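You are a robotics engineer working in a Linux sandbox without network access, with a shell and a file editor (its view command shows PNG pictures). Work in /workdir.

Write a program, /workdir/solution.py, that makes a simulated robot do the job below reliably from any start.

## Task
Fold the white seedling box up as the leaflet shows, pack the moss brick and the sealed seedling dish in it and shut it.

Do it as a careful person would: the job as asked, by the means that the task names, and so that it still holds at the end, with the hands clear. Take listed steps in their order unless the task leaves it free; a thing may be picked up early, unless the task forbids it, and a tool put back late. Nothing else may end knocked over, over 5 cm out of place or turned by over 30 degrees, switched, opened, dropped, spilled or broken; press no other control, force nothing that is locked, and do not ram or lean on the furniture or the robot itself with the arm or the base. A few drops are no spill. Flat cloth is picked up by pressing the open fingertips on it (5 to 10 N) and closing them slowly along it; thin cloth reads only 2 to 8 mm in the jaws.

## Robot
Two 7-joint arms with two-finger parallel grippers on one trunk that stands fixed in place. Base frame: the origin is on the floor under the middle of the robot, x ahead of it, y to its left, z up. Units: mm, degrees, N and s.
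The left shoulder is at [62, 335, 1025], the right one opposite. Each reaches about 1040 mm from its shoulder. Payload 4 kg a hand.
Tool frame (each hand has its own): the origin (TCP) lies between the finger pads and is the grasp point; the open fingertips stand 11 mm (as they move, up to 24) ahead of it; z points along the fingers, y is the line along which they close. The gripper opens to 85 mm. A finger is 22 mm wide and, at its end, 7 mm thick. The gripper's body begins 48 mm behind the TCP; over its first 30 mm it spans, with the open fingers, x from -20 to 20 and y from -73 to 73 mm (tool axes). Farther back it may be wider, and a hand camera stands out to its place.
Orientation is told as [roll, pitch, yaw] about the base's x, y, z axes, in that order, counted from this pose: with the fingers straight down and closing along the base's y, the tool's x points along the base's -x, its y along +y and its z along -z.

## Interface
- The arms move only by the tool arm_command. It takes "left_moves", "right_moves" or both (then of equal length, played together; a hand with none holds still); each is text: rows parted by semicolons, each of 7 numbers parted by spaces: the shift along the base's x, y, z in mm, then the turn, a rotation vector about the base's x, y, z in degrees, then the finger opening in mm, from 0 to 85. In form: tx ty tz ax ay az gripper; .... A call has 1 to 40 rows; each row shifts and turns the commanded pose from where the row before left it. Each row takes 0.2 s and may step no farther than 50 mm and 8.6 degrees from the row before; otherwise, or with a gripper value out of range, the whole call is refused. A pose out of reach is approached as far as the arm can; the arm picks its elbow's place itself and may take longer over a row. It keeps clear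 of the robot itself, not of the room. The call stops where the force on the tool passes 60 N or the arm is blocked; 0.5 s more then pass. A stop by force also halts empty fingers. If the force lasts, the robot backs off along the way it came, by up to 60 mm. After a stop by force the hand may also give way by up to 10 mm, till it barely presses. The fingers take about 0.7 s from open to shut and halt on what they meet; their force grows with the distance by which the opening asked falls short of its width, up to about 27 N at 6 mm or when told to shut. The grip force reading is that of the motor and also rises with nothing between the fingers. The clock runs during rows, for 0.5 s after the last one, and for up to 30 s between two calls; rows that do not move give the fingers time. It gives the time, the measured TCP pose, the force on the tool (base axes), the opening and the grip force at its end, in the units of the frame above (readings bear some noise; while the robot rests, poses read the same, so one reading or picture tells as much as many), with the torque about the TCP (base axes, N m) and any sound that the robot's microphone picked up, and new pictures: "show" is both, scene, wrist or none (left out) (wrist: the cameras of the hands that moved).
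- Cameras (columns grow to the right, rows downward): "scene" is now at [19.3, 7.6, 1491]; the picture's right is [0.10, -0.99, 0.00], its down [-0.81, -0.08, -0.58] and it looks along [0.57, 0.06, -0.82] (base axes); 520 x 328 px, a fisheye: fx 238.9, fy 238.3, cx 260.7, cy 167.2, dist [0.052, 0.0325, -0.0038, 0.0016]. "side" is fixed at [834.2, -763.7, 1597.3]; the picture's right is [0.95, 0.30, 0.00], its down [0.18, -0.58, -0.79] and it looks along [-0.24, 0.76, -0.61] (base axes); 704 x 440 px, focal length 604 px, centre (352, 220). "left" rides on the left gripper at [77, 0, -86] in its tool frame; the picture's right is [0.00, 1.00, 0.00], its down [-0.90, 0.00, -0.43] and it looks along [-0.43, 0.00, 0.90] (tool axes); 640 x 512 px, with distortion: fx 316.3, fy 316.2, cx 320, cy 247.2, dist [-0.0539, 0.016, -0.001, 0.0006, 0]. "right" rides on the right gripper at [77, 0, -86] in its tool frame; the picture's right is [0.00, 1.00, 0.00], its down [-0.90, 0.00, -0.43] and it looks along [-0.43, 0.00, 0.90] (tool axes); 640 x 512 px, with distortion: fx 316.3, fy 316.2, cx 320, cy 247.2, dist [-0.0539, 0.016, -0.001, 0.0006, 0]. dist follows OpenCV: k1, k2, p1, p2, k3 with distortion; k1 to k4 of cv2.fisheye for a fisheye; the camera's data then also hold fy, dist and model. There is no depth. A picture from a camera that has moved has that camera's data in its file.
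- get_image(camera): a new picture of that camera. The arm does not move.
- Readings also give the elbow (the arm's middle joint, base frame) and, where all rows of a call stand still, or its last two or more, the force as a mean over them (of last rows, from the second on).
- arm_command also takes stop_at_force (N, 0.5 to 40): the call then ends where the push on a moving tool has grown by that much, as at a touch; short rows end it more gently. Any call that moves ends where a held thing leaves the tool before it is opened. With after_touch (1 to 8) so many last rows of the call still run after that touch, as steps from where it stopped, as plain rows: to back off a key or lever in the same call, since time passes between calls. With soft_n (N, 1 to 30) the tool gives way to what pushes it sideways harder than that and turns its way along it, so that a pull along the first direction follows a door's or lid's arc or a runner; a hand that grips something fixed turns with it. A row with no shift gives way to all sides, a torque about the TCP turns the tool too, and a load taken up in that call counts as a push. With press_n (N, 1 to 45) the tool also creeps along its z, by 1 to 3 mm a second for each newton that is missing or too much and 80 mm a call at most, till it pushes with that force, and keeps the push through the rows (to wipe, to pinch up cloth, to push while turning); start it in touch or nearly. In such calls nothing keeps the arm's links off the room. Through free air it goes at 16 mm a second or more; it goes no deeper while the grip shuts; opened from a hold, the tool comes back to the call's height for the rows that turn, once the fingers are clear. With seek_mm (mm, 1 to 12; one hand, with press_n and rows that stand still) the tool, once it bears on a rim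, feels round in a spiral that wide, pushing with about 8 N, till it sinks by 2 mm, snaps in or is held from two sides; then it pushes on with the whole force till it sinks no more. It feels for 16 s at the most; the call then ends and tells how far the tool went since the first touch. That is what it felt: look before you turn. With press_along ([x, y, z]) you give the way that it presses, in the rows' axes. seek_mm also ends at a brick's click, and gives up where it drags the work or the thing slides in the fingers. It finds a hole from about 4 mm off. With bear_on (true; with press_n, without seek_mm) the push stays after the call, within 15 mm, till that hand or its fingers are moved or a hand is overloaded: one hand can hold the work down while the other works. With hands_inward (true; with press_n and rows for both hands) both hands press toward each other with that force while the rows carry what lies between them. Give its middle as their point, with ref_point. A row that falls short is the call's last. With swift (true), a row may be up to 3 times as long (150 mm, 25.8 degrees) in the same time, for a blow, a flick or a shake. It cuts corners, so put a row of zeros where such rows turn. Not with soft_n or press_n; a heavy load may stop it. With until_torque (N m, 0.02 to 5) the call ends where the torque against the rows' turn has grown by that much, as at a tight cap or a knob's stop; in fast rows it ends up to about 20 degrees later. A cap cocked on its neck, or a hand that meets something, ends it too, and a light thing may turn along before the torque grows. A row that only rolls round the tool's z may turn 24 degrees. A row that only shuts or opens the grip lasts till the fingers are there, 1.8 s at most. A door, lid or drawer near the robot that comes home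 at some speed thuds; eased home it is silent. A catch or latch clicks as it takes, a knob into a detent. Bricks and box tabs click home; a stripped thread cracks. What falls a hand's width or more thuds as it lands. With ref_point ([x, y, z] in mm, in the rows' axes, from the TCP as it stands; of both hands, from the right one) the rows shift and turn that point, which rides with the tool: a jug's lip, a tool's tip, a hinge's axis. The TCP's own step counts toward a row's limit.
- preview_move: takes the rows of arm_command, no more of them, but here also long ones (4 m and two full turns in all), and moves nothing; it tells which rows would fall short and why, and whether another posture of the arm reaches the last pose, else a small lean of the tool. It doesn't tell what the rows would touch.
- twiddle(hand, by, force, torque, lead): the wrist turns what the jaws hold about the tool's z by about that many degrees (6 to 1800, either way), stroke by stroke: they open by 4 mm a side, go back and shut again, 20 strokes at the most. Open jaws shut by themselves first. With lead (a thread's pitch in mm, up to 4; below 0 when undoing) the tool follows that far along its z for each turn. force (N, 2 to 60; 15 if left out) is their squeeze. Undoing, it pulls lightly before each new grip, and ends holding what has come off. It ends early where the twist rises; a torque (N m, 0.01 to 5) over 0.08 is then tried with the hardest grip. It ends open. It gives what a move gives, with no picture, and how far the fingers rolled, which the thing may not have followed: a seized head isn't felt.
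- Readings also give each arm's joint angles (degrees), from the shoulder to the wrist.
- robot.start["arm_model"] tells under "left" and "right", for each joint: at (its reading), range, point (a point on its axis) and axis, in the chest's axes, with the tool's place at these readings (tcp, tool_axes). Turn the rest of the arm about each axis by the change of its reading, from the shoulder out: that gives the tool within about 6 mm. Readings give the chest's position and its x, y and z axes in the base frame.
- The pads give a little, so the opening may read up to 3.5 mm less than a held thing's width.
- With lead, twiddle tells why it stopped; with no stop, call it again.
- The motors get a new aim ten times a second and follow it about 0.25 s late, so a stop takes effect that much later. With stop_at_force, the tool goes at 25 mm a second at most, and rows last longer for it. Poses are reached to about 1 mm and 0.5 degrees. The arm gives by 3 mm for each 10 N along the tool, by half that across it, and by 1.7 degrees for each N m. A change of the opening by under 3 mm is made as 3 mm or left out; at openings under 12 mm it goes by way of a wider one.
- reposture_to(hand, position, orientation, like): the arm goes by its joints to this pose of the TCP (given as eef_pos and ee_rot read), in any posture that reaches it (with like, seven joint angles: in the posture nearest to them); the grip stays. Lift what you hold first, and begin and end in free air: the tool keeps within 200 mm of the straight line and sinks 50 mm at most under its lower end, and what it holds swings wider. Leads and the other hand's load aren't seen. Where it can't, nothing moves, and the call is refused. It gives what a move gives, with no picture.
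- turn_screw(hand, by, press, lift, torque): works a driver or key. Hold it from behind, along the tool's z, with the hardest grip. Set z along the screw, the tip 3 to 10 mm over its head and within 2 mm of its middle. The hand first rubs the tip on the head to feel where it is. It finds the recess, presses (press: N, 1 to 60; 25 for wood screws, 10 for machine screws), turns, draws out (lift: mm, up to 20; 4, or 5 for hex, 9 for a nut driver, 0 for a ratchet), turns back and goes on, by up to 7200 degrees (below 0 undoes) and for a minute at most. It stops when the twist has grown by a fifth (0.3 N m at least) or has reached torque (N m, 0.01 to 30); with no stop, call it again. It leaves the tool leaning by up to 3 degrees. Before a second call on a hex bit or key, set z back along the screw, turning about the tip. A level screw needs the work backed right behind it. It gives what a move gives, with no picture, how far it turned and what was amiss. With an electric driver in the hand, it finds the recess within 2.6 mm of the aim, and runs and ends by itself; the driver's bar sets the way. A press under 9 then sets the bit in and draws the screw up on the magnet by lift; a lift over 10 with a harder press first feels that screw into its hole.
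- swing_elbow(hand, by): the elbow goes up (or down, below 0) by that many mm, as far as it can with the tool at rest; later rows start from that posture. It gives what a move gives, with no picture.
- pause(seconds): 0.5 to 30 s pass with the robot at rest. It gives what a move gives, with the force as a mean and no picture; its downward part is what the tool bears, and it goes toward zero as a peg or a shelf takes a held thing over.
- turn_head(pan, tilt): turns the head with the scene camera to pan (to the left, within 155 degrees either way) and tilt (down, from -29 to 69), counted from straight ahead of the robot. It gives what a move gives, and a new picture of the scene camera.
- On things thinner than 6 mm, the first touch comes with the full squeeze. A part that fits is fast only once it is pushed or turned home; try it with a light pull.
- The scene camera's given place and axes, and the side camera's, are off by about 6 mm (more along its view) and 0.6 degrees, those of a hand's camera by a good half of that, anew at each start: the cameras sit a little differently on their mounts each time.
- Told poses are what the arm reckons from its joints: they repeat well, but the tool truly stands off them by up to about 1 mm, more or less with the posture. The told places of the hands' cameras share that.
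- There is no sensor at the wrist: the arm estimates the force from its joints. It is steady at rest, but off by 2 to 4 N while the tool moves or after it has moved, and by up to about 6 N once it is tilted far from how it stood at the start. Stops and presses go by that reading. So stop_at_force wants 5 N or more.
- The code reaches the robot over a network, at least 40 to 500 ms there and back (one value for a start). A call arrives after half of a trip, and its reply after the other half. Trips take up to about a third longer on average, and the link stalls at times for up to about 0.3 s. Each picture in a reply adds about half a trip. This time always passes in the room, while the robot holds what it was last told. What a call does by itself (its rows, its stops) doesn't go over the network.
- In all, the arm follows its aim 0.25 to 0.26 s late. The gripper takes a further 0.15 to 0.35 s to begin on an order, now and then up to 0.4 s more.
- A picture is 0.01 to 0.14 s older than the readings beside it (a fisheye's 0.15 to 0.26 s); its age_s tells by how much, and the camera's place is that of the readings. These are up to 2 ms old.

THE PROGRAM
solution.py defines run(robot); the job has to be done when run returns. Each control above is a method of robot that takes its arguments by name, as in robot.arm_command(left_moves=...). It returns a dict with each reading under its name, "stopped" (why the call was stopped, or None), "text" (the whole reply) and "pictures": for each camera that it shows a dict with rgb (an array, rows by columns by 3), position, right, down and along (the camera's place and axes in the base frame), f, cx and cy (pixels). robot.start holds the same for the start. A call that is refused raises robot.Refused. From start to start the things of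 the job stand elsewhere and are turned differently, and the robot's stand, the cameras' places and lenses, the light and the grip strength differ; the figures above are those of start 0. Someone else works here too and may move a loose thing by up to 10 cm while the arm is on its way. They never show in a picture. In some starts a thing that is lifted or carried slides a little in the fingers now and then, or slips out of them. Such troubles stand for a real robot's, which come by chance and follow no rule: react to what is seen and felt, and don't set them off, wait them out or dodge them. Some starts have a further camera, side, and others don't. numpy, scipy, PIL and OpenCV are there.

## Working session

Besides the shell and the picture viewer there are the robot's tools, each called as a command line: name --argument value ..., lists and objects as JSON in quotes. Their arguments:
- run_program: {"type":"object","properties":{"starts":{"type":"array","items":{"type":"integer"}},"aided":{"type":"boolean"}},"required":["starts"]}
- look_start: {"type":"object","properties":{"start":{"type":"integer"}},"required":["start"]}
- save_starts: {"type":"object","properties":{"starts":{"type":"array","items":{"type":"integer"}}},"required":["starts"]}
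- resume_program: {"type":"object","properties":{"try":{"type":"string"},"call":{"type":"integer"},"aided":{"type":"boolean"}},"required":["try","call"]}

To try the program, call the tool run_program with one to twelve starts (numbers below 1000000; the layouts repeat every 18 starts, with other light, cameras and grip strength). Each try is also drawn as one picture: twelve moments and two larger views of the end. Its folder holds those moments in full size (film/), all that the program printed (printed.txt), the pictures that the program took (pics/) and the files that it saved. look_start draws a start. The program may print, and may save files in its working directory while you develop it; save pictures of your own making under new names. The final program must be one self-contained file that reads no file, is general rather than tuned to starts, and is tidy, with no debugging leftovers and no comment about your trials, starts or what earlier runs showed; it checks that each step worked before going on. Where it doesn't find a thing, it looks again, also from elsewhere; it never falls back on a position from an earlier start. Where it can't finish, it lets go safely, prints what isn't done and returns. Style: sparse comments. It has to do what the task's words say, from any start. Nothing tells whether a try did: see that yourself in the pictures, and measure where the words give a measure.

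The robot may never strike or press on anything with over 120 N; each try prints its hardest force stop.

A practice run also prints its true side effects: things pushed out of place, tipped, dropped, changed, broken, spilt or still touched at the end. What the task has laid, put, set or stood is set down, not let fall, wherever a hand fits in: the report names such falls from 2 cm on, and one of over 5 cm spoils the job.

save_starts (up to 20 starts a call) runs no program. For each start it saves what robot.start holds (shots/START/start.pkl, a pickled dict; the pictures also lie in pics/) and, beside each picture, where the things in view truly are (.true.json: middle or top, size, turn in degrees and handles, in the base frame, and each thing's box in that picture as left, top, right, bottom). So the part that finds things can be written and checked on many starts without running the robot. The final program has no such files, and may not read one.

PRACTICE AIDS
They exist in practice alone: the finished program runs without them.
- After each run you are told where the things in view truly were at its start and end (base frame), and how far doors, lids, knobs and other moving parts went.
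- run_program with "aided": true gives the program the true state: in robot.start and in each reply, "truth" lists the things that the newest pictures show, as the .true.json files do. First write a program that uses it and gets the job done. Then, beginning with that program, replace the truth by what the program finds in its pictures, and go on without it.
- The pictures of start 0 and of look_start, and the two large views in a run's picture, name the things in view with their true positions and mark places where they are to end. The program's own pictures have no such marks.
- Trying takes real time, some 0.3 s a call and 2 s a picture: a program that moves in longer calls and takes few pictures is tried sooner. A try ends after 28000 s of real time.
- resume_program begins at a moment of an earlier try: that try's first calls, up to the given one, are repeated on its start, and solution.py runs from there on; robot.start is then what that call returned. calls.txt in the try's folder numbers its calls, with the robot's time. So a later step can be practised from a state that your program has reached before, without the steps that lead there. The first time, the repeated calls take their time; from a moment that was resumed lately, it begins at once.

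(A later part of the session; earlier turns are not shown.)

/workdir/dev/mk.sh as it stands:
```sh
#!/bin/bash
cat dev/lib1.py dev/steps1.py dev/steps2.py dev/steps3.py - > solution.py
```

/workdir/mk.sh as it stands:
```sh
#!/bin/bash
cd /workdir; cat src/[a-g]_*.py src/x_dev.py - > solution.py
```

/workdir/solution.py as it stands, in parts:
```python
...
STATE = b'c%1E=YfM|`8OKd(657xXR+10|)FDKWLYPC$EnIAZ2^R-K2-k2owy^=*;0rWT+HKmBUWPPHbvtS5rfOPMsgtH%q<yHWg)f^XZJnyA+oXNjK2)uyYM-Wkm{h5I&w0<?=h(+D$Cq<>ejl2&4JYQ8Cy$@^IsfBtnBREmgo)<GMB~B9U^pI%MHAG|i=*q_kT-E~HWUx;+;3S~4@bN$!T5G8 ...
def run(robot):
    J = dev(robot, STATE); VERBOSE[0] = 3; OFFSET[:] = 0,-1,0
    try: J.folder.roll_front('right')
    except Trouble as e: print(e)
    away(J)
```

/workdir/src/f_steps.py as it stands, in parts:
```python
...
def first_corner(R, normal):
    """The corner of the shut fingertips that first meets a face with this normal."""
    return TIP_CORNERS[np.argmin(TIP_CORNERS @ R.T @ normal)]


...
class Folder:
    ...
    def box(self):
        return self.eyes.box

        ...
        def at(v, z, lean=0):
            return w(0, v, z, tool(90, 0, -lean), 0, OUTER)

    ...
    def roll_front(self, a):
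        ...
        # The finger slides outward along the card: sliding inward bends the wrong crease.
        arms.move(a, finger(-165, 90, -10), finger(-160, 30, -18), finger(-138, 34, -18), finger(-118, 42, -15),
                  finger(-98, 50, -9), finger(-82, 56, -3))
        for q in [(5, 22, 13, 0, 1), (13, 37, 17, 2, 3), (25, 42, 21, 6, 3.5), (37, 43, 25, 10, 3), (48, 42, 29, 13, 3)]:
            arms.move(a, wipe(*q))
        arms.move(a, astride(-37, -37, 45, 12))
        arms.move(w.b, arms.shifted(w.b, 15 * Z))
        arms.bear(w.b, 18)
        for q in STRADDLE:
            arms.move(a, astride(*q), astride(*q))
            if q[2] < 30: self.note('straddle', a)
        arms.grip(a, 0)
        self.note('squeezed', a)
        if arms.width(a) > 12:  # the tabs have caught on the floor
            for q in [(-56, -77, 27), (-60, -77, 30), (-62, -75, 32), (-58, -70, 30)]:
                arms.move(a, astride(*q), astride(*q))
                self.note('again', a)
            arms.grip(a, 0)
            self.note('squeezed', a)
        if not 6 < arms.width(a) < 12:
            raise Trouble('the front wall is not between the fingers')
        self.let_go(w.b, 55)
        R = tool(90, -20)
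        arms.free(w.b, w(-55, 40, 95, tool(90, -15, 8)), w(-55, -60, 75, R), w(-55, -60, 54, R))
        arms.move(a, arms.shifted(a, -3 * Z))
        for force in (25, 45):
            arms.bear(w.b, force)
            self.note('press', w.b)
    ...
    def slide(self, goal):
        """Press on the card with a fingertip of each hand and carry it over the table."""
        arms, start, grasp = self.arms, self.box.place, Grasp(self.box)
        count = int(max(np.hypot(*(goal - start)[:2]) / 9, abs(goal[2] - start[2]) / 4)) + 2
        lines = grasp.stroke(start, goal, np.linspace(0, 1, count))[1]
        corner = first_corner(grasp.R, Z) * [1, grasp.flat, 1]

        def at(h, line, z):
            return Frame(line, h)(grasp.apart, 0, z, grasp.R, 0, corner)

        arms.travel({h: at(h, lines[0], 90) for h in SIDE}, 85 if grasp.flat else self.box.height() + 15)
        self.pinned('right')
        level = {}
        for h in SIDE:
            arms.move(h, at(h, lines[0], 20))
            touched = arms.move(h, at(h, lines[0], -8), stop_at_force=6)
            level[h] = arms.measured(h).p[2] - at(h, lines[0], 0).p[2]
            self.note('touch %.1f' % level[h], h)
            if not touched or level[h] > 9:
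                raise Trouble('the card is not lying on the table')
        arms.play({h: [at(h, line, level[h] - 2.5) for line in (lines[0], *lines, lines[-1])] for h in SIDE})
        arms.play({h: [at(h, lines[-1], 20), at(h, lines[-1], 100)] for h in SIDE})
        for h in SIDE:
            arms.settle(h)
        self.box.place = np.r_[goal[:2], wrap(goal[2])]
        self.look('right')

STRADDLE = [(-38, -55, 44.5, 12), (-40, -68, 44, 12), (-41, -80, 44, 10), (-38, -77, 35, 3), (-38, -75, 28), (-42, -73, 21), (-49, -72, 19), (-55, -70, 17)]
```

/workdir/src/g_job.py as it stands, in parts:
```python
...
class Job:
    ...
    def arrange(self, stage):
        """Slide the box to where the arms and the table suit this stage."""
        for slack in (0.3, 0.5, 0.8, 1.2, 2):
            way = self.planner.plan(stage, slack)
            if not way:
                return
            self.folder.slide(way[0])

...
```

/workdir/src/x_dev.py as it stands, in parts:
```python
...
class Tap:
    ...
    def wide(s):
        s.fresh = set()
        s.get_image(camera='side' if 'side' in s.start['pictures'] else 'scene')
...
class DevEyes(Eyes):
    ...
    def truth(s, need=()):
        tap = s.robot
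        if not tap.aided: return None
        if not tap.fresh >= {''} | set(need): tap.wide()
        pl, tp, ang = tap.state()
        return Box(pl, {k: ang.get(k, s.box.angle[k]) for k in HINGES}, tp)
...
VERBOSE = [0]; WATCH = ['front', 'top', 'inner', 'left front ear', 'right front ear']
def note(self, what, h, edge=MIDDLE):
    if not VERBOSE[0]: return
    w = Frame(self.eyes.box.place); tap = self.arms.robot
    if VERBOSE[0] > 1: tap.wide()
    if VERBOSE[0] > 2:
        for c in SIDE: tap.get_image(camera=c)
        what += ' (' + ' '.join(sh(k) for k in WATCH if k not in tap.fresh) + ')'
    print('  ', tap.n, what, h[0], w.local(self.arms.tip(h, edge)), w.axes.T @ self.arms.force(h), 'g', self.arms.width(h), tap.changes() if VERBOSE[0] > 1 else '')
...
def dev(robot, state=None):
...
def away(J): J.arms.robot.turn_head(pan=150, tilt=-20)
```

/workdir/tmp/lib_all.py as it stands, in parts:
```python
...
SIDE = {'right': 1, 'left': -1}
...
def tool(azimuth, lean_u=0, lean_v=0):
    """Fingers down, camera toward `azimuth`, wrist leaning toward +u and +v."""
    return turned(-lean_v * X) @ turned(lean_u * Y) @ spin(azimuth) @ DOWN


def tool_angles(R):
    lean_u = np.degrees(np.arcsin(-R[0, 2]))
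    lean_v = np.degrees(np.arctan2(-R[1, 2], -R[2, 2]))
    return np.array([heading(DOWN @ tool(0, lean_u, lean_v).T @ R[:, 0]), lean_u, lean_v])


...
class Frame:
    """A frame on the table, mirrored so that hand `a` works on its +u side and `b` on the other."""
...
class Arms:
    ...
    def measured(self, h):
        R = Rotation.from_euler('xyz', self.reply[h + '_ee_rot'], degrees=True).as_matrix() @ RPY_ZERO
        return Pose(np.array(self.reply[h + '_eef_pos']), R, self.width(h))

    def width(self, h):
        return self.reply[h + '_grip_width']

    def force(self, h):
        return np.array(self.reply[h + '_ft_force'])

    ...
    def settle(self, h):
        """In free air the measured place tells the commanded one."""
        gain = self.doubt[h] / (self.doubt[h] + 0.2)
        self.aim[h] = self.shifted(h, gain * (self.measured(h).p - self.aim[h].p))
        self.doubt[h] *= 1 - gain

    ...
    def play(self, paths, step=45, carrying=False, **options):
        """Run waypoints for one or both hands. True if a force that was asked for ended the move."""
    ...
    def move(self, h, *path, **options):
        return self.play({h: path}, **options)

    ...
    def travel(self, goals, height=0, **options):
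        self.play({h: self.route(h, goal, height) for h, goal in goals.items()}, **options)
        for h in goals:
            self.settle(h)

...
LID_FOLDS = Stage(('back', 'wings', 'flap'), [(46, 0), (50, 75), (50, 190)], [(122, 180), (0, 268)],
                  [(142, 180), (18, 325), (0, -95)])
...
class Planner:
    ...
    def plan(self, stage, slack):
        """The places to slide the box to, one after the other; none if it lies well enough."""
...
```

```bash
cd /workdir; cat src/g_job.py src/x_dev.py; cat dev/sv.py; cat dev/st.py; cat dev/roll.sh; ls dev; ls runs | tail -20
```

```text
# ---------------------------------------------------------------- the job

Step = namedtuple('Step', 'what stage action argument')
ATTEMPTS, SETBACKS = 2, 2


class Job:
    def __init__(self, robot):
        self.arms = Arms(robot)
        self.eyes = Eyes(self.arms)
        self.planner, self.folder, self.packer = (kind(self.arms, self.eyes) for kind in (Planner, Folder, Packer))

    def remaining(self):
        """The steps that the box and the items, as last seen, still need."""
        box, angle, folder, role = self.eyes.box, self.eyes.box.angle, self.folder, self.planner.role
        if angle['front'] < 78 or angle['top'] + angle['inner'] < 160:
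            for h in SIDE:
                if angle[h + ' side'] < 45:
                    yield Step('fold up the %s side' % h, TRAY, folder.fold_side, h)
            for h in SIDE:
                if min(angle[h + ' front ear'], angle[h + ' back ear']) < 78:
                    yield Step('fold in the %s ears' % h, TRAY, folder.fold_ears, h)
            if angle['front'] < 18:
                yield Step('raise the front wall', TRAY, folder.raise_front, role('front'))
            yield Step('lock the front wall', TRAY, folder.roll_front, role('roll'))
        on_lid = [Step('fold in the %s wing' % h, LID_FOLDS, folder.fold_wing, h) for h in SIDE if angle[h + ' wing'] < 82]
        if angle['flap'] < 30:
            on_lid.append(Step('fold in the flap', LID_FOLDS, folder.fold_flap, role('flap')))
        if angle['back'] < 22 or on_lid and not box.tipped:
            yield Step('raise the back wall', LID_FOLDS, folder.raise_back, role('back'))
        yield from on_lid
        if box.tipped:
            yield Step('set the tray down', None, folder.set_tray_down, role('back'))
        for item in (BRICK, DISH):
            if item not in self.eyes.packed:
                yield Step('pack the ' + item.name, CLOSING, self.packer.pack, item)
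        if angle['back'] + angle['lid'] < 172:
            yield Step('shut the lid', CLOSING, folder.shut_lid, role('shut'))

    def arrange(self, stage):
        """Slide the box to where the arms and the table suit this stage."""
        for slack in (0.3, 0.5, 0.8, 1.2, 2):
            way = self.planner.plan(stage, slack)
            if not way:
                return
            self.folder.slide(way[0])

    def withdraw(self):
        """Let go, rise straight off the work and park."""
        for h in SIDE:
            self.arms.anchor(h)
            opening = min(85, self.arms.width(h) + 14)
            self.arms.grip(h, opening)
            self.arms.free(h, self.arms.shifted(h, 20 * Z), self.arms.shifted(h, max(20, TABLE + 200 - self.arms.aim[h].p[2]) * Z))
        self.arms.park(*SIDE)

    def work(self, attempts):
        """Do step after step, until all is done or one has been tried too often."""
        arranged = None
        while step := next(self.remaining(), None):
            if step.stage not in (None, arranged):
                arranged = step.stage
                self.arrange(arranged)
                continue
            attempts[step.what] += 1
            if attempts[step.what] > ATTEMPTS:
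                return
            self.note(step)
            step.action(step.argument)

    def run(self):
        attempts = Counter()
        for setback in range(SETBACKS):
            try:
                if setback:
                    self.withdraw()
                if self.eyes.bench is None:
                    self.eyes.survey()
                elif setback:
                    self.eyes.relocate()
                self.work(attempts)
                break
            except (Trouble, self.arms.robot.Refused) as trouble:
                print('Setback:', trouble)
        try:
            self.withdraw()
        except (Trouble, self.arms.robot.Refused) as trouble:
            print('The hands are not clear:', trouble)
        left = [step.what for step in self.remaining()]
        print('Not done: ' + ', '.join(left) if left else 'The box is folded, packed and shut.')

# ---- dev only
import pickle
np.set_printoptions(precision=1, suppress=True, linewidth=200)
TN = {'back wall': 'back', 'front wall': 'front', 'inner wall': 'inner', 'wall top': 'top', 'lid flap': 'flap', 'left lid wing': 'left wing', 'right lid wing': 'right wing'}
def sh(k): return ''.join(x[0] for x in k.split()) if ' ' in k else k[:3].upper()
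class Tap:
    """Wraps the robot: keeps truth and logs."""
    def __init__(s, robot):
        s._r, s.start, s.Refused = robot, robot.start, robot.Refused
        s.T, s.was, s.log, s.n, s.fresh = {}, {}, [], 0, set()
        s.take(robot.start); s.aided = 'truth' in robot.start
    def take(s, r):
        for t in r.get('truth') or []:
            k = t['name'].replace('white seedling box', '').strip(); k = TN.get(k, k)
            s.T[k] = t; s.fresh.add(k)
    def __getattr__(s, name):
        f = getattr(s._r, name)
        def call(**kw):
            r = f(**kw); s.n += 1
            s.take(r)
            if r.get('stopped') and 'as much as' not in r['stopped']: print('  STOP', s.n, r['stopped'][:90])
            for l in r['text'].split('\n'):
                if 'short by' in l or any(x in l.lower() for x in ('sound', 'click', 'thud', 'heard')): print('  !!', s.n, l[:170])
            return r
        return call
    def state(s):
        T = s.T
        ang = {k: t['now'] for k, t in T.items() if 'now' in t}
        b = T['']; yaw = b['yaw']; tipped = b['tilt'] > 12
        if tipped:
            k, d = ('lid', 107.5) if 'lid' in s.fresh else ('back', 66.5)
            c = np.array(T[k]['pivot'], float) - spin(yaw) @ [0, d, 0]
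        else: c = b['centre']
        return np.array([c[0], c[1], yaw], float), tipped, ang
    def changes(s):
        pl, tp, ang = s.state()
        out = ' '.join('%s %.0f' % (sh(k), a) for k, a in sorted(ang.items()) if abs(a - s.was.get(k, 0)) > 1.9)
        s.was.update({k: a for k, a in ang.items() if abs(a - s.was.get(k, 0)) > 1.9})
        if np.abs(pl - s.was.get('pl', 0)).max() > 1.1: out = '@%.0f,%.0f,%.0f ' % tuple(pl) + out; s.was['pl'] = pl
        return out
    def wide(s):
        s.fresh = set()
        s.get_image(camera='side' if 'side' in s.start['pictures'] else 'scene')
ITEMN = {BRICK: 'moss brick', DISH: 'sealed seedling dish'}
def enc(v): return dict(name=v.name, spheres=v.spheres, picture={**v.picture, 'rgb': cv2.imencode('.png', v.picture['rgb'])[1]})
def pack_box(b): return (b.place.copy(), dict(b.angle), b.tipped)
def dump(**rec):
    with open('looks2.pkl', 'ab') as f: pickle.dump(rec, f)
TRUST = [False]
class DevEyes(Eyes):
    """The real eyes, checked against the truth if there is one."""
    def view(s, name):
        if s.robot.n != getattr(s, 'last', -1): s.robot.fresh = set()
        v = super().view(name); s.last = s.robot.n
        return v
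    def truth(s, need=()):
        tap = s.robot
        if not tap.aided: return None
        if not tap.fresh >= {''} | set(need): tap.wide()
        pl, tp, ang = tap.state()
        return Box(pl, {k: ang.get(k, s.box.angle[k]) for k in HINGES}, tp)
    def fit(s, views, box, ranges):
        err = None
        try: super().fit(views, box, ranges)
        except Trouble as e: err = e
        T = s.truth(ranges)
        dump(kind='fit', n=s.robot.n, views=[enc(v) for v in views], mounts=s.mounts, prior=pack_box(box), ranges=ranges, got=pack_box(s.box), true=T and pack_box(T), fresh=set(s.robot.fresh), err=err and str(err))
        if T:
            d = shifted_by(T, s.box); bad = {sh(k): (round(s.box.angle[k]), round(T.angle[k])) for k in HINGES if abs(s.box.angle[k] - T.angle[k]) > 7 and k in s.robot.fresh}
            c = s.robot.changes() if VERBOSE[0] or ranges else ''
            if err or d > 4 or bad or c: print('  ', s.robot.n, c, *(['| ERR', err] if err else []), *(['| off', s.box.place - T.place] if d > 4 else []), *(['|', bad] if bad else []))
            if not TRUST[0]:
                if shifted_by(T, box) > 25 and err: raise err
                if err or d > 4 or bad: s.box = T
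                return
        elif VERBOSE[0]: print('  ', s.robot.n, s.box.place, {sh(k): round(s.box.angle[k]) for k in ranges})
        if err: raise err
    def survey(s):
        super().survey()
        T = s.truth(ITEMN.values())
        with open('state.pkl', 'wb') as f: pickle.dump(dict(mounts=s.mounts, bench=s.bench.__dict__, spots={i.name: v for i, v in s.spots.items()}), f)
        if T: print('survey', s.box.place, s.box.place - T.place, *[s.spots[i][:2] - s.robot.T[k]['centre'][:2] for i, k in ITEMN.items()])
    def search(s, views, item, reach, cell):
        spot, contrast = super().search(views, item, reach, cell)
        t = s.robot.T.get(ITEMN[item])
        dump(kind='item', n=s.robot.n, views=[enc(v) for v in views], mounts=s.mounts, item=item.name, prior={i.name: v.copy() for i, v in s.spots.items()}, reach=reach, cell=cell, box=pack_box(s.box), true=t, got=spot)
        print('  ', s.robot.n, item.name, spot, '%.2f' % contrast, *(['off', spot[:2] - t['centre'][:2], '%.0f' % wrap(spot[2] - t['yaw'], 180), 'z %.0f' % (t['centre'][2] - TABLE)] if t else []))
        return spot, contrast
VERBOSE = [0]; WATCH = ['front', 'top', 'inner', 'left front ear', 'right front ear']
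def note(self, what, h, edge=MIDDLE):
    if not VERBOSE[0]: return
    w = Frame(self.eyes.box.place); tap = self.arms.robot
    if VERBOSE[0] > 1: tap.wide()
    if VERBOSE[0] > 2:
        for c in SIDE: tap.get_image(camera=c)
        what += ' (' + ' '.join(sh(k) for k in WATCH if k not in tap.fresh) + ')'
    print('  ', tap.n, what, h[0], w.local(self.arms.tip(h, edge)), w.axes.T @ self.arms.force(h), 'g', self.arms.width(h), tap.changes() if VERBOSE[0] > 1 else '')
Folder.note = Packer.note = note
Job.note = lambda s, step: print(s.arms.robot.n, '%.0fs' % s.arms.reply['clock'], step.what, step.argument if isinstance(step.argument, str) else '', s.eyes.box.place.round())
def dev(robot, state=None):
    tap = Tap(robot); J = Job(tap)
    J.eyes.__class__ = DevEyes
    for h in SIDE:
        if J.arms.aim[h].g < 2: J.arms.aim[h] = J.arms.aim[h]._replace(g=0)
    if state:
        import base64, zlib
        S = pickle.loads(zlib.decompress(base64.b85decode(state)))
        E = J.eyes; E.mounts = S['mounts']; E.bench = Bench.__new__(Bench); E.bench.__dict__.update(S['bench']); E.bench.room = np.float32(E.bench.room)
        tap.wide(); E.box = E.truth()
        E.spots = {i: np.array([*tap.T[k]['centre'][:2], tap.T[k]['yaw']]) if k in tap.T else S['spots'][i.name] for i, k in ITEMN.items()}
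        E.packed = {i for i in E.spots if J.packer.fits(i, E.spots[i])}
    return J
OFFSET = [0, 0, 0]
def away(J): J.arms.robot.turn_head(pan=150, tilt=-20)
import pickle,cv2,numpy as np,glob,re
def survey(n):
    f=sorted(glob.glob(f'/workdir/runs/*_start{n}/survey.pkl'))[-1]
    P=pickle.load(open(f,'rb'))
    for p in P: p['rgb']=cv2.imdecode(p['rgb'],1)
    return P
def recs(f):
    with open(f,'rb') as f:
        while True:
            try: yield pickle.load(f)
            except EOFError: return
def sheet(ims,cols,w,name):
    ims=[cv2.resize(i,(w,int(w*ims[-1].shape[0]/ims[-1].shape[1])),interpolation=cv2.INTER_AREA) for i in ims]
    ims=[np.dstack([i]*3) if i.ndim==2 else i for i in ims]
    while len(ims)%cols: ims.append(ims[0]*0)
    cv2.imwrite('/workdir/tmp/'+name,np.vstack([np.hstack(ims[i:i+cols]) for i in range(0,len(ims),cols)])[:,:,::-1])
def lib():
    import types
    src=''.join(open(f).read() for f in sorted(glob.glob('/workdir/src/[a-g]_*.py')))
    open('/workdir/tmp/lib_all.py','w').write(src)
    import sys; sys.path.insert(0,'/workdir/tmp'); import lib_all; return lib_all
TRUE={0:(496,175,-43),1:(604,85,77),2:(450,-210,-100),3:(434,136,-75),4:(535,-4,-8),5:(435,-34,-76),6:(493,127,106),7:(413,76,-58),8:(419,98,-78),9:(417,98,-89),10:(423,139,-52),11:(498,238,-63),12:(451,204,-21),13:(478,129,-78),14:(516,142,-24),15:(420,136,-107),16:(383,-232,-115),17:(589,48,-42)}
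SURV=[19,20,22,24,7,29,12,33,16]
def arms_of(M,n):
    class R: pass
    r=R(); r.start=pickle.load(open(f'/workdir/shots/{n%18}/start.pkl','rb')); return M.Arms(r)
def survey_views(M,n):
    A=arms_of(M,n); V=[]
    for p in survey(n):
        S=[]
        for h in M.SIDE:
            sh,e,w=np.c_[A.linkage[h].forward(p['joints'][h])[2][1::2],[60,60,55]]
            S+=[M.hand_spheres(M.Pose(*p['hands'][h])),np.linspace(sh,e,7),np.linspace(e,w,6)]
        V.append(M.View(p['name'],p,np.vstack(S)))
    return V
def draw(M,view,box,s=1,reach=1.5):
    im=cv2.resize(view.picture['rgb'],None,fx=s,fy=s,interpolation=cv2.INTER_CUBIC)
    e=M.edges_in(view,box)
    if len(e.pixels):
        q,f=view.edge_near(e.pixels,e.outward,max(1.5,reach*view.scale(M.middle(box))))
        for p,ok in zip(e.pixels,f): cv2.circle(im,tuple(np.round(((p+.5)*s-.5)*16).astype(int)),22,(0,200,0) if ok else (255,0,0),-1,cv2.LINE_AA,4)
    return im
np.set_printoptions(precision=2,suppress=True,linewidth=200)
def calibrated(M,n):
    V=survey_views(M,n); f=f'/workdir/tmp/cal{n}.pkl'
    import os
    if not os.path.exists(f):
        mounts={k:np.zeros(6) for k in ('left','right','scene')}
        b=M.refine(V[:1]+V[3:],M.Box(TRUE[n%18]),mounts,(14,8,4,2)); pickle.dump((mounts,b.place),open(f,'wb'))
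    mounts,pl=pickle.load(open(f,'rb'))
    for v in V: v.remount(mounts[v.name])
    return V,M.Box(pl)
def up(im): return np.ascontiguousarray(im[::-1,::-1])
import sys,pickle,zlib,base64,numpy as np
S=pickle.load(open(f'/workdir/runs/{sys.argv[1]}/state.pkl','rb')); S['bench']['room']=np.uint8(S['bench']['room'].clip(0,120))
print('STATE = %r'%base64.b85encode(zlib.compress(pickle.dumps(S))))
#!/bin/bash
cd /workdir; (python3 dev/st.py ${3:-069_start13}; cat <<E
def run(robot):
    J = dev(robot, STATE); VERBOSE[0] = ${2:-2}; OFFSET[:] = $1
    try: J.folder.roll_front('right')
    except Trouble as e: print(e)
    away(J)
E
) | ./mk.sh
kin.py
lib0.py
lib1.py
mk.sh
mock.py
roll.sh
st.py
steps1.py
steps2.py
steps3.py
sv.py
view.py
vis.py
067_start16
067_start20
067_start22
067_start24
067_start29
067_start33
067_start7
068_start13
069_start13
070_start13
071_start13
072_start13
073_start13
074_start13
075_start13
076_start13
077_start13
078_start13
079_start13
080_start13
```

```bash
cd /workdir; python3 - <<'E'
import re
s=open('src/f_steps.py').read()
s=s[:s.index('\nSTRADDLE = ')]
s=s.replace('''        for q in STRADDLE:
''','''        for q in [(-36, -55, 44.5, 12), (-36, -68, 44, 12), (-35, -80, 44, 10), (-34, -77, 35, 3),
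                  (-40, -75, 28), (-47, -73, 25), (-53, -71, 26), (-56, -69, 27)]:
''')
a=s.index("        if arms.width(a) > 12:  # the tabs"); b=s.index("        if not 6 < arms.width(a) < 12")
s=s[:a]+s[b:]
open('src/f_steps.py','w').write(s)
E
tail -5 src/f_steps.py; sed -n 185,200p runs/069_start13/calls.txt | cut -c1-200; cat runs/069_start13/printed.txt | tail -30
(python3 dev/st.py 069_start13; cat <<'E'
def run(robot):
    J = dev(robot, STATE); VERBOSE[0] = 2
    print(J.eyes.box.place, J.planner.plan(LID_FOLDS, 0.3))
    try: J.arrange(LID_FOLDS)
    except Trouble as e: print(e)
    away(J)
E
) | ./mk.sh
```

```text
        arms.play({h: [at(h, lines[-1], 20), at(h, lines[-1], 100)] for h in SIDE})
        for h in SIDE:
            arms.settle(h)
        self.box.place = np.r_[goal[:2], wrap(goal[2])]
        self.look('right')
185 360.7 s arm_command
186 362.5 s arm_command
187 363.3 s arm_command
188 364.7 s arm_command
189 366.1 s arm_command
190 368.1 s arm_command
191 369.1 s arm_command
192 370.2 s arm_command
193 370.3 s get_image
194 370.5 s get_image
195 378.7 s arm_command
196 378.8 s get_image
197 379.0 s get_image
198 380.7 s arm_command
199 382.7 s arm_command
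200 383.7 s arm_command
survey [477.8 129.3 -78.4] [-0.2  0.3 -0.4] [-2.  2.] [0. 2.]
29 89s fold up the right side right [495. 113. -81.]
   43 @495,112,-81 rs 69 | {'rs': (48, 69)}
43 117s fold up the left side left [495. 112. -81.]
   57 ls 69
57 141s fold in the right ears right [495. 114. -81.]
   69 rbe 86 rfe 86 rs 59
69 163s fold in the left ears left [497. 112. -81.]
   81 lbe 86 lfe 86 ls 54
81 185s raise the front wall right [496. 115. -81.]
   94 @502,113,-81 INN 16 TOP 2
   109 FRO 32
109 218s lock the front wall right [501. 112. -81.]
   118 @500,116,-84 BAC 3 ls 92 rbe 80 rs 92 | off [ 2.2  2.8 -0.8]
Setback: the front wall is not between the fingers
   156 @499,114,-83 BAC 0 FRO 51 INN 39 ls 69 rbe 82 rs 70 TOP 38 | {'FRO': (77, 51), 'TOP': (3, 38), 'INN': (25, 39)}
156 308s lock the front wall right [499. 114. -83.]
   165 @503,120,-88 lbe 96 ls 80 rbe 79 rfe 88 rs 92 | ERR the box is not as expected | off [-2.8 -4.5  4.3] | {'FRO': (22, 51), 'ls': (91, 80), 'lbe': (88, 96)}
  !! 189 heard: click, click
   194 @508,112,-88 FRO 89 INN 91 lbe 86 lfe 90 ls 89 rbe 86 rs 89 TOP 88
   205  | ERR the box is not as expected | off [-36.   5.   2.]
Setback: the box is not as expected
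Not done: raise the back wall, fold in the right wing, fold in the left wing, fold in the flap, pack the moss brick, pack the seedling dish, shut the lid
```

resume_program --try "runs/069_start13" --call 194 --aided true

```text
start 13: the program ran to its end; ended at 397 s after 15 calls; force stops 0; side effects: none; picture: runs/081_start13/film.png
truly, at the start (base frame, mm): white seedling box middle [478.0, 129.0, 741.0], turned -78.0 degrees; moss brick middle [712.0, -54.0, 748.0], turned 27.0 degrees; white seedling box inside top [479.0, 129.0, 743.0], turned -78.0 degrees; sealed seedling dish middle [546.0, -74.0, 748.0], turned 115.0 degrees; white seedling box right side middle [500.0, 24.0, 741.0], turned to 0.0 degrees (shut 90.0, open 0.0); red vent plug middle [728.0, -170.0, 750.0], turned 135.0 degrees; white seedling box right front ear middle [413.0, 6.0, 741.0], turned to -0.0 degrees (shut 90.0, open 0.0); white seedling box left side middle [456.0, 234.0, 741.0], turned to 0.0 degrees (shut 90.0, open 0.0); white seedling box right back ear middle [584.0, 42.0, 741.0], turned to 0.0 degrees (shut 90.0, open 0.0); white seedling box left back ear middle [541.0, 251.0, 741.0], turned to 0.0 degrees (shut 90.0, open 0.0); white seedling box left front ear middle [369.0, 216.0, 741.0], turned to -0.0 degrees (shut 90.0, open 0.0); white seedling box back wall middle [563.0, 147.0, 741.0], turned to -0.0 degrees (shut 90.0, open 0.0); red vent plug middle [774.0, -216.0, 750.0], turned 135.0 degrees; white seedling box left lid wing middle [626.0, 259.0, 741.0], turned to 0.0 degrees (shut 90.0, open 0.0); white seedling box front wall middle [392.0, 111.0, 741.0], turned to -0.0 degrees (shut 90.0, open 0.0); white seedling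 box right lid wing middle [666.0, 69.0, 741.0], turned to 0.0 degrees (shut 90.0, open 0.0)
truly, at the end (base frame, mm): white seedling box middle [457.0, 124.0, 741.0], turned -88.0 degrees; moss brick middle [712.0, -54.0, 748.0], turned 27.0 degrees; white seedling box inside top [458.0, 124.0, 743.0], turned -88.0 degrees; sealed seedling dish middle [546.0, -74.0, 748.0], turned 115.0 degrees; white seedling box wall top middle [393.0, 122.0, 783.0], turned to 87.9 degrees (shut 90.0, open 0.0); white seedling box left front ear middle [391.0, 183.0, 762.0], turned to 89.5 degrees (shut 90.0, open 0.0); white seedling box right front ear middle [395.0, 61.0, 762.0], turned to 89.5 degrees (shut 90.0, open 0.0); white seedling box inner wall middle [397.0, 122.0, 763.0], turned to 91.1 degrees (shut 90.0, open 0.0); white seedling box front wall middle [390.0, 122.0, 762.0], turned to 89.3 degrees (shut 90.0, open 0.0); white seedling box left side middle [453.0, 211.0, 762.0], turned to 89.0 degrees (shut 90.0, open 0.0); white seedling box right side middle [460.0, 38.0, 762.0], turned to 89.0 degrees (shut 90.0, open 0.0); white seedling box right back ear middle [524.0, 63.0, 762.0], turned to 85.7 degrees (shut 90.0, open 0.0); white seedling box left back ear middle [519.0, 190.0, 762.0], turned to 86.2 degrees (shut 90.0, open 0.0); white seedling box back wall middle [544.0, 128.0, 742.0], turned to 0.0 degrees (shut 90.0, open 0.0); white seedling box lid middle [626.0, 130.0, 742.0], turned to -0.0 degrees (shut 90.0, open 0.0); white seedling box left lid wing middle [625.0, 228.0, 742.0], turned to 0.1 degrees (shut 90.0, open 0.0)
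truly, parts that move: white seedling box right side turns from 90 (shut) to 0 (open) degrees: 0 at the start, 0 to 92.5 on the way, 89 at the end; white seedling box right front ear turns from 90 (shut) to 0 (open) degrees: -0 at the start, -0 to 112.2 on the way, 89.5 at the end; white seedling box left side turns from 90 (shut) to 0 (open) degrees: 0 at the start, 0 to 92.3 on the way, 89 at the end; white seedling box right back ear turns from 90 (shut) to 0 (open) degrees: 0 at the start, 0 to 85.9 on the way, 85.7 at the end; white seedling box left back ear turns from 90 (shut) to 0 (open) degrees: 0 at the start, 0 to 109.5 on the way, 86.2 at the end; white seedling box left front ear turns from 90 (shut) to 0 (open) degrees: -0 at the start, -0 to 112.1 on the way, 89.5 at the end; white seedling box back wall turns from 90 (shut) to 0 (open) degrees: -0 at the start, -0.4 to 3.5 on the way, 0 at the end; white seedling box left lid wing turns from 90 (shut) to 0 (open) degrees: 0 at the start, 0 to 0.1 on the way, 0.1 at the end
[508. 112. -88.] [array([420., 130., -85.])]
   4 @508,112,-88 FRO 89 INN 91 lbe 86 lfe 90 ls 89 rbe 86 rfe 90 rs 89 TOP 88
   7 touch 2.5 r [35.9 -0.3  6.1] [2.1 0.1 1.5] g 0.0 
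   10 touch 2.8 l [-34.2  -1.7   6.4] [1.3 0.3 2.5] g 0.0 
   14 @457,124,-88  | ERR the box is not as expected | off [-37.   6.   3.]
the box is not as expected
```

```bash
cd /workdir; python3 - <<'E'
s=open('src/f_steps.py').read()
s=s.replace('''        arms.play({h: [at(h, line, level[h] - 2.5) for line in (lines[0], *lines, lines[-1])] for h in SIDE})
''','''        if VERBOSE[0] > 1:
            for line in (lines[0], *lines, lines[-1]):
                arms.play({h: [at(h, line, level[h] - DEEP[0])] for h in SIDE})
                self.note('slide', 'left'); print('      r', arms.force('right'), arms.measured('right').p - arms.aim['right'].p, arms.measured('left').p - arms.aim['left'].p)
        else:
            arms.play({h: [at(h, line, level[h] - DEEP[0]) for line in (lines[0], *lines, lines[-1])] for h in SIDE})
''')
open('src/f_steps.py','w').write(s)
s=open('src/x_dev.py').read()
s+='DEEP = [2.5]\n'
open('src/x_dev.py','w').write(s)
E
(python3 dev/st.py 069_start13; cat <<'E'
def run(robot):
    J = dev(robot, STATE); VERBOSE[0] = 2
    try: J.folder.slide(np.array([420,130,-85.]))
    except Trouble as e: print(e)
    away(J)
E
) | ./mk.sh
```

```text
(no output)
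```

resume_program --try "runs/069_start13" --call 194 --aided true

```text
start 13: the program ran to its end; ended at 399 s after 40 calls; force stops 0; side effects: none; picture: runs/082_start13/film.png
truly, at the start (base frame, mm): white seedling box middle [478.0, 129.0, 741.0], turned -78.0 degrees; moss brick middle [712.0, -54.0, 748.0], turned 27.0 degrees; white seedling box inside top [479.0, 129.0, 743.0], turned -78.0 degrees; sealed seedling dish middle [546.0, -74.0, 748.0], turned 115.0 degrees; white seedling box right side middle [500.0, 24.0, 741.0], turned to 0.0 degrees (shut 90.0, open 0.0); red vent plug middle [728.0, -170.0, 750.0], turned 135.0 degrees; white seedling box right front ear middle [413.0, 6.0, 741.0], turned to -0.0 degrees (shut 90.0, open 0.0); white seedling box left side middle [456.0, 234.0, 741.0], turned to 0.0 degrees (shut 90.0, open 0.0); white seedling box right back ear middle [584.0, 42.0, 741.0], turned to 0.0 degrees (shut 90.0, open 0.0); white seedling box left back ear middle [541.0, 251.0, 741.0], turned to 0.0 degrees (shut 90.0, open 0.0); white seedling box left front ear middle [369.0, 216.0, 741.0], turned to -0.0 degrees (shut 90.0, open 0.0); white seedling box back wall middle [563.0, 147.0, 741.0], turned to -0.0 degrees (shut 90.0, open 0.0); red vent plug middle [774.0, -216.0, 750.0], turned 135.0 degrees; white seedling box left lid wing middle [626.0, 259.0, 741.0], turned to 0.0 degrees (shut 90.0, open 0.0); white seedling box front wall middle [392.0, 111.0, 741.0], turned to -0.0 degrees (shut 90.0, open 0.0); white seedling box right lid wing middle [666.0, 69.0, 741.0], turned to 0.0 degrees (shut 90.0, open 0.0)
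truly, at the end (base frame, mm): white seedling box middle [456.0, 125.0, 742.0], turned -88.0 degrees; moss brick middle [712.0, -54.0, 748.0], turned 27.0 degrees; white seedling box inside top [458.0, 125.0, 743.0], turned -88.0 degrees; sealed seedling dish middle [546.0, -74.0, 748.0], turned 115.0 degrees; white seedling box wall top middle [392.0, 122.0, 783.0], turned to 87.9 degrees (shut 90.0, open 0.0); white seedling box left front ear middle [390.0, 183.0, 762.0], turned to 89.5 degrees (shut 90.0, open 0.0); white seedling box right front ear middle [395.0, 61.0, 762.0], turned to 89.5 degrees (shut 90.0, open 0.0); white seedling box inner wall middle [396.0, 122.0, 763.0], turned to 91.1 degrees (shut 90.0, open 0.0); white seedling box front wall middle [389.0, 122.0, 762.0], turned to 89.3 degrees (shut 90.0, open 0.0); white seedling box left side middle [452.0, 211.0, 762.0], turned to 89.0 degrees (shut 90.0, open 0.0); white seedling box right side middle [460.0, 38.0, 762.0], turned to 89.0 degrees (shut 90.0, open 0.0); white seedling box left back ear middle [518.0, 191.0, 762.0], turned to 86.2 degrees (shut 90.0, open 0.0); white seedling box right back ear middle [523.0, 64.0, 762.0], turned to 85.7 degrees (shut 90.0, open 0.0); white seedling box back wall middle [543.0, 128.0, 742.0], turned to -0.0 degrees (shut 90.0, open 0.0); white seedling box lid middle [625.0, 132.0, 741.0], turned to 0.0 degrees (shut 90.0, open 0.0); white seedling box left lid wing middle [624.0, 229.0, 742.0], turned to 0.1 degrees (shut 90.0, open 0.0)
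truly, parts that move: white seedling box right side turns from 90 (shut) to 0 (open) degrees: 0 at the start, 0 to 89.1 on the way, 89 at the end; white seedling box right front ear turns from 90 (shut) to 0 (open) degrees: -0 at the start, -0 to 89.5 on the way, 89.5 at the end; white seedling box left side turns from 90 (shut) to 0 (open) degrees: 0 at the start, 0 to 89.1 on the way, 89 at the end; white seedling box right back ear turns from 90 (shut) to 0 (open) degrees: 0 at the start, 0 to 85.8 on the way, 85.7 at the end; white seedling box left back ear turns from 90 (shut) to 0 (open) degrees: 0 at the start, 0 to 86.3 on the way, 86.2 at the end; white seedling box left front ear turns from 90 (shut) to 0 (open) degrees: -0 at the start, -0 to 89.5 on the way, 89.5 at the end; white seedling box back wall turns from 90 (shut) to 0 (open) degrees: -0 at the start, -0 to 0.1 on the way, -0 at the end; white seedling box left lid wing turns from 90 (shut) to 0 (open) degrees: 0 at the start, 0 to 0.1 on the way, 0.1 at the end
   4 @508,112,-88 FRO 89 INN 91 lbe 86 lfe 90 ls 89 rbe 86 rfe 90 rs 89 TOP 88
   7 touch 2.5 r [36.  -0.2  6.1] [ 2.5 -1.9  2.7] g 0.0 
   10 touch 2.6 l [-34.6  -1.8   6.2] [0.5 0.2 2.2] g 0.0 
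   12 slide l [-34.4  -1.3   6.1] [-0.3 -2.3  4.3] g 0.0 
      r [-2.1 -2.7  4.9] [0.5 0.4 2.4] [-0.1 -0.5  2.4]
   14 slide l [-34.4  -1.3   6. ] [-0.3 -2.2  4.6] g 0.0 
      r [-2.  -2.6  4.9] [0.5 0.4 2.4] [-0.1 -0.5  2.3]
   16 slide l [-36.1  -6.7   6.1] [2.7 2.5 4. ] g 0.0 @505,113,-89 
      r [ 3.8 -1.7  4.8] [ 2.1 -0.5  2.7] [ 3.2 -0.7  2.4]
   18 slide l [-38.5 -16.1   6.2] [3.1 4.7 5.2] g 0.0 @499,114,-89 
      r [ 1.7 -3.2  5.3] [0.9 0.1 2.4] [ 2.9 -0.2  2.5]
   20 slide l [-40.8 -25.1   6.2] [2.6 3.4 4.9] g 0.0 @494,116,-88 
      r [ 2.9 -2.   5.1] [ 1.4 -0.7  2.5] [ 2.6 -0.   2.5]
   22 slide l [-43.1 -33.7   6.1] [1.7 3.7 6.8] g 0.0 @488,117,-88 
      r [ 2.7 -3.1  5.2] [ 1.1 -0.2  2.6] [2.9 0.3 2.4]
   24 slide l [-44.7 -42.    6.1] [2.3 5.4 6.9] g 0.0 @483,118,-88 
      r [ 3.7 -4.3  5.9] [ 1.7 -0.4  2.4] [ 3.7 -0.1  2.4]
   26 slide l [-46.8 -51.5   6. ] [2.8 4.6 5. ] g 0.0 @478,119,-88 
      r [ 3.3 -2.   6.8] [ 1.  -0.6  2.4] [3.1 0.  2.3]
   28 slide l [-49.2 -60.6   6. ] [1.2 4.1 6.3] g 0.0 @472,121,-88 
      r [ 2.3 -2.7  5.4] [ 0.5 -0.4  2.3] [2.8 0.3 2.3]
   30 slide l [-51.1 -69.3   6.1] [0.9 4.1 7.6] g 0.0 @467,122,-88 
      r [ 4.1 -4.8  7.4] [1.  0.1 2.3] [3.1 0.2 2.4]
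   32 slide l [-53.  -78.1   6.2] [2.1 5.4 7.3] g 0.0 @462,123,-88 
      r [ 3.2 -1.8  5.7] [ 0.4 -0.4  2.6] [3.3 0.2 2.5]
   34 slide l [-55.  -87.7   6.3] [2.8 3.5 5. ] g 0.0 @457,124,-88 
      r [ 2.2 -3.5  6.2] [ 0.4 -0.2  2.3] [2.7 0.1 2.6]
   36 slide l [-55.1 -88.    6.3] [3.2 3.9 4. ] g 0.0 
      r [ 2.  -3.8  6.3] [ 0.2 -0.1  2.3] [2.4 0.2 2.6]
   39  | ERR the box is not as expected | off [-36.   5.   3.]
the box is not as expected
```

```bash
cd /workdir; (python3 dev/st.py 069_start13; cat <<'E'
def run(robot):
    J = dev(robot, STATE); A = J.arms; E = J.eyes
    def trial(R, deep, step, d, edge, apart=46):
        A.robot.wide(); E.box = E.truth(); p0 = E.box.place.copy()
        def at(h, k, z): return Frame(p0 + np.r_[d * k, 0], h)(apart, 0, z, R, 0, edge)
        A.travel({h: at(h, 0, 60) for h in SIDE}, 60)
        lv = {}
        for h in SIDE:
            A.move(h, at(h, 0, 20)); A.move(h, at(h, 0, -8), stop_at_force=6); lv[h] = A.measured(h).p[2] - at(h, 0, 0).p[2]
        A.play({h: [at(h, k, lv[h] - deep) for k in (0, 0, 1, 1)] for h in SIDE}, step=step)
        f = [A.force(h) for h in SIDE]
        A.play({h: [at(h, 1, 20), at(h, 1, 60)] for h in SIDE})
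        for h in SIDE: A.settle(h)
        A.robot.wide(); p1 = E.truth().place
        print(tool_angles(R).round(), deep, step, d, p1 - p0, *f)
    R0, R1 = tool(0, 19), tool(35, 19)
    c0 = first_corner(R0, Z) * [1, 0, 1]; c1 = first_corner(R1, Z)
    X2 = np.array([1., 0]); Y2 = np.array([0, 1.])
    trial(R0, 6, 9, -60 * X2, c0)
    trial(R0, 1, 9, 60 * X2, c0)
    trial(R0, 2.5, 30, -60 * X2, c0)
    trial(R1, 2.5, 9, 60 * X2, c1)
    trial(R1, 2.5, 9, -60 * X2, c1)
    trial(R0, 2.5, 9, 40 * Y2, c0)
    trial(R0, 2.5, 3, -40 * Y2, c0)
    away(J)
E
) | ./mk.sh
```

```text
(no output)
```

resume_program --try "runs/069_start13" --call 194 --aided true

```text
start 13: the program ran to its end; ended at 455 s after 65 calls; force stops 0; side effects: none; picture: runs/083_start13/film.png
truly, at the start (base frame, mm): white seedling box middle [478.0, 129.0, 741.0], turned -78.0 degrees; moss brick middle [712.0, -54.0, 748.0], turned 27.0 degrees; white seedling box inside top [479.0, 129.0, 743.0], turned -78.0 degrees; sealed seedling dish middle [546.0, -74.0, 748.0], turned 115.0 degrees; white seedling box right side middle [500.0, 24.0, 741.0], turned to 0.0 degrees (shut 90.0, open 0.0); red vent plug middle [728.0, -170.0, 750.0], turned 135.0 degrees; white seedling box right front ear middle [413.0, 6.0, 741.0], turned to -0.0 degrees (shut 90.0, open 0.0); white seedling box left side middle [456.0, 234.0, 741.0], turned to 0.0 degrees (shut 90.0, open 0.0); white seedling box right back ear middle [584.0, 42.0, 741.0], turned to 0.0 degrees (shut 90.0, open 0.0); white seedling box left back ear middle [541.0, 251.0, 741.0], turned to 0.0 degrees (shut 90.0, open 0.0); white seedling box left front ear middle [369.0, 216.0, 741.0], turned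 to -0.0 degrees (shut 90.0, open 0.0); white seedling box back wall middle [563.0, 147.0, 741.0], turned to -0.0 degrees (shut 90.0, open 0.0); red vent plug middle [774.0, -216.0, 750.0], turned 135.0 degrees; white seedling box left lid wing middle [626.0, 259.0, 741.0], turned to 0.0 degrees (shut 90.0, open 0.0); white seedling box front wall middle [392.0, 111.0, 741.0], turned to -0.0 degrees (shut 90.0, open 0.0); white seedling box right lid wing middle [666.0, 69.0, 741.0], turned to 0.0 degrees (shut 90.0, open 0.0)
truly, at the end (base frame, mm): white seedling box middle [483.0, 113.0, 741.0], turned -89.0 degrees; moss brick middle [712.0, -54.0, 748.0], turned 27.0 degrees; white seedling box inside top [485.0, 113.0, 743.0], turned -89.0 degrees; sealed seedling dish middle [546.0, -74.0, 748.0], turned 115.0 degrees; white seedling box right side middle [485.0, 26.0, 762.0], turned to 88.9 degrees (shut 90.0, open 0.0); white seedling box wall top middle [420.0, 111.0, 783.0], turned to 87.7 degrees (shut 90.0, open 0.0); white seedling box left side middle [481.0, 199.0, 762.0], turned to 88.9 degrees (shut 90.0, open 0.0); white seedling box right front ear middle [421.0, 50.0, 762.0], turned to 89.5 degrees (shut 90.0, open 0.0); white seedling box inner wall middle [424.0, 111.0, 763.0], turned to 91.3 degrees (shut 90.0, open 0.0); white seedling box right back ear middle [550.0, 50.0, 762.0], turned to 85.4 degrees (shut 90.0, open 0.0); white seedling box left front ear middle [419.0, 172.0, 762.0], turned to 89.5 degrees (shut 90.0, open 0.0); white seedling box front wall middle [416.0, 111.0, 762.0], turned to 89.3 degrees (shut 90.0, open 0.0); white seedling box left back ear middle [547.0, 178.0, 762.0], turned to 85.8 degrees (shut 90.0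, open 0.0); white seedling box back wall middle [570.0, 114.0, 742.0], turned to 0.1 degrees (shut 90.0, open 0.0); white seedling box lid middle [652.0, 116.0, 742.0], turned to -0.1 degrees (shut 90.0, open 0.0); white seedling box right lid wing middle [657.0, 19.0, 742.0], turned to 0.2 degrees (shut 90.0, open 0.0)
truly, parts that move: white seedling box right side turns from 90 (shut) to 0 (open) degrees: 0 at the start, 0 to 89.1 on the way, 88.9 at the end; white seedling box right front ear turns from 90 (shut) to 0 (open) degrees: -0 at the start, -0 to 89.5 on the way, 89.5 at the end; white seedling box left side turns from 90 (shut) to 0 (open) degrees: 0 at the start, 0 to 89.1 on the way, 88.9 at the end; white seedling box right back ear turns from 90 (shut) to 0 (open) degrees: 0 at the start, 0 to 85.8 on the way, 85.4 at the end; white seedling box left back ear turns from 90 (shut) to 0 (open) degrees: 0 at the start, 0 to 86.3 on the way, 85.8 at the end; white seedling box left front ear turns from 90 (shut) to 0 (open) degrees: -0 at the start, -0 to 89.5 on the way, 89.5 at the end; white seedling box back wall turns from 90 (shut) to 0 (open) degrees: -0 at the start, -0 to 0.1 on the way, 0.1 at the end; white seedling box left lid wing turns from 90 (shut) to 0 (open) degrees: 0 at the start, 0 to 0.1 on the way, 0.1 at the end
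[ 0. 19. -0.] 6 9 [-60.  -0.] [-39.   1.  -1.] [ 4.2 -2.   8.2] [ 7.1 -0.2  9.8]
[ 0. 19. -0.] 1 9 [60.  0.] [31.  0.  0.] [-2.4 -3.5  3. ] [-2.7  0.   2.4]
[ 0. 19. -0.] 2.5 30 [-60.  -0.] [-25.   1.   1.] [ 2.2 -1.   4.6] [ 5.3 -2.2  4.9]
[35. 19. -0.] 2.5 9 [60.  0.] [45.  0.  0.] [-3.8 -0.8  5.7] [-4.5 -0.9  6.4]
[35. 19. -0.] 2.5 9 [-60.  -0.] [-38.   0.   0.] [ 3.6 -1.1  6. ] [ 4.9 -2.6  4.8]
[ 0. 19. -0.] 2.5 9 [ 0. 40.] [ 0. 26. -2.] [-1.1 -6.6  7.8] [-0.4 -4.6  6. ]
[ 0. 19. -0.] 2.5 3 [ -0. -40.] [  1. -27.   1.] [-0.7  0.   5. ] [0.4 3.9 7.1]
```

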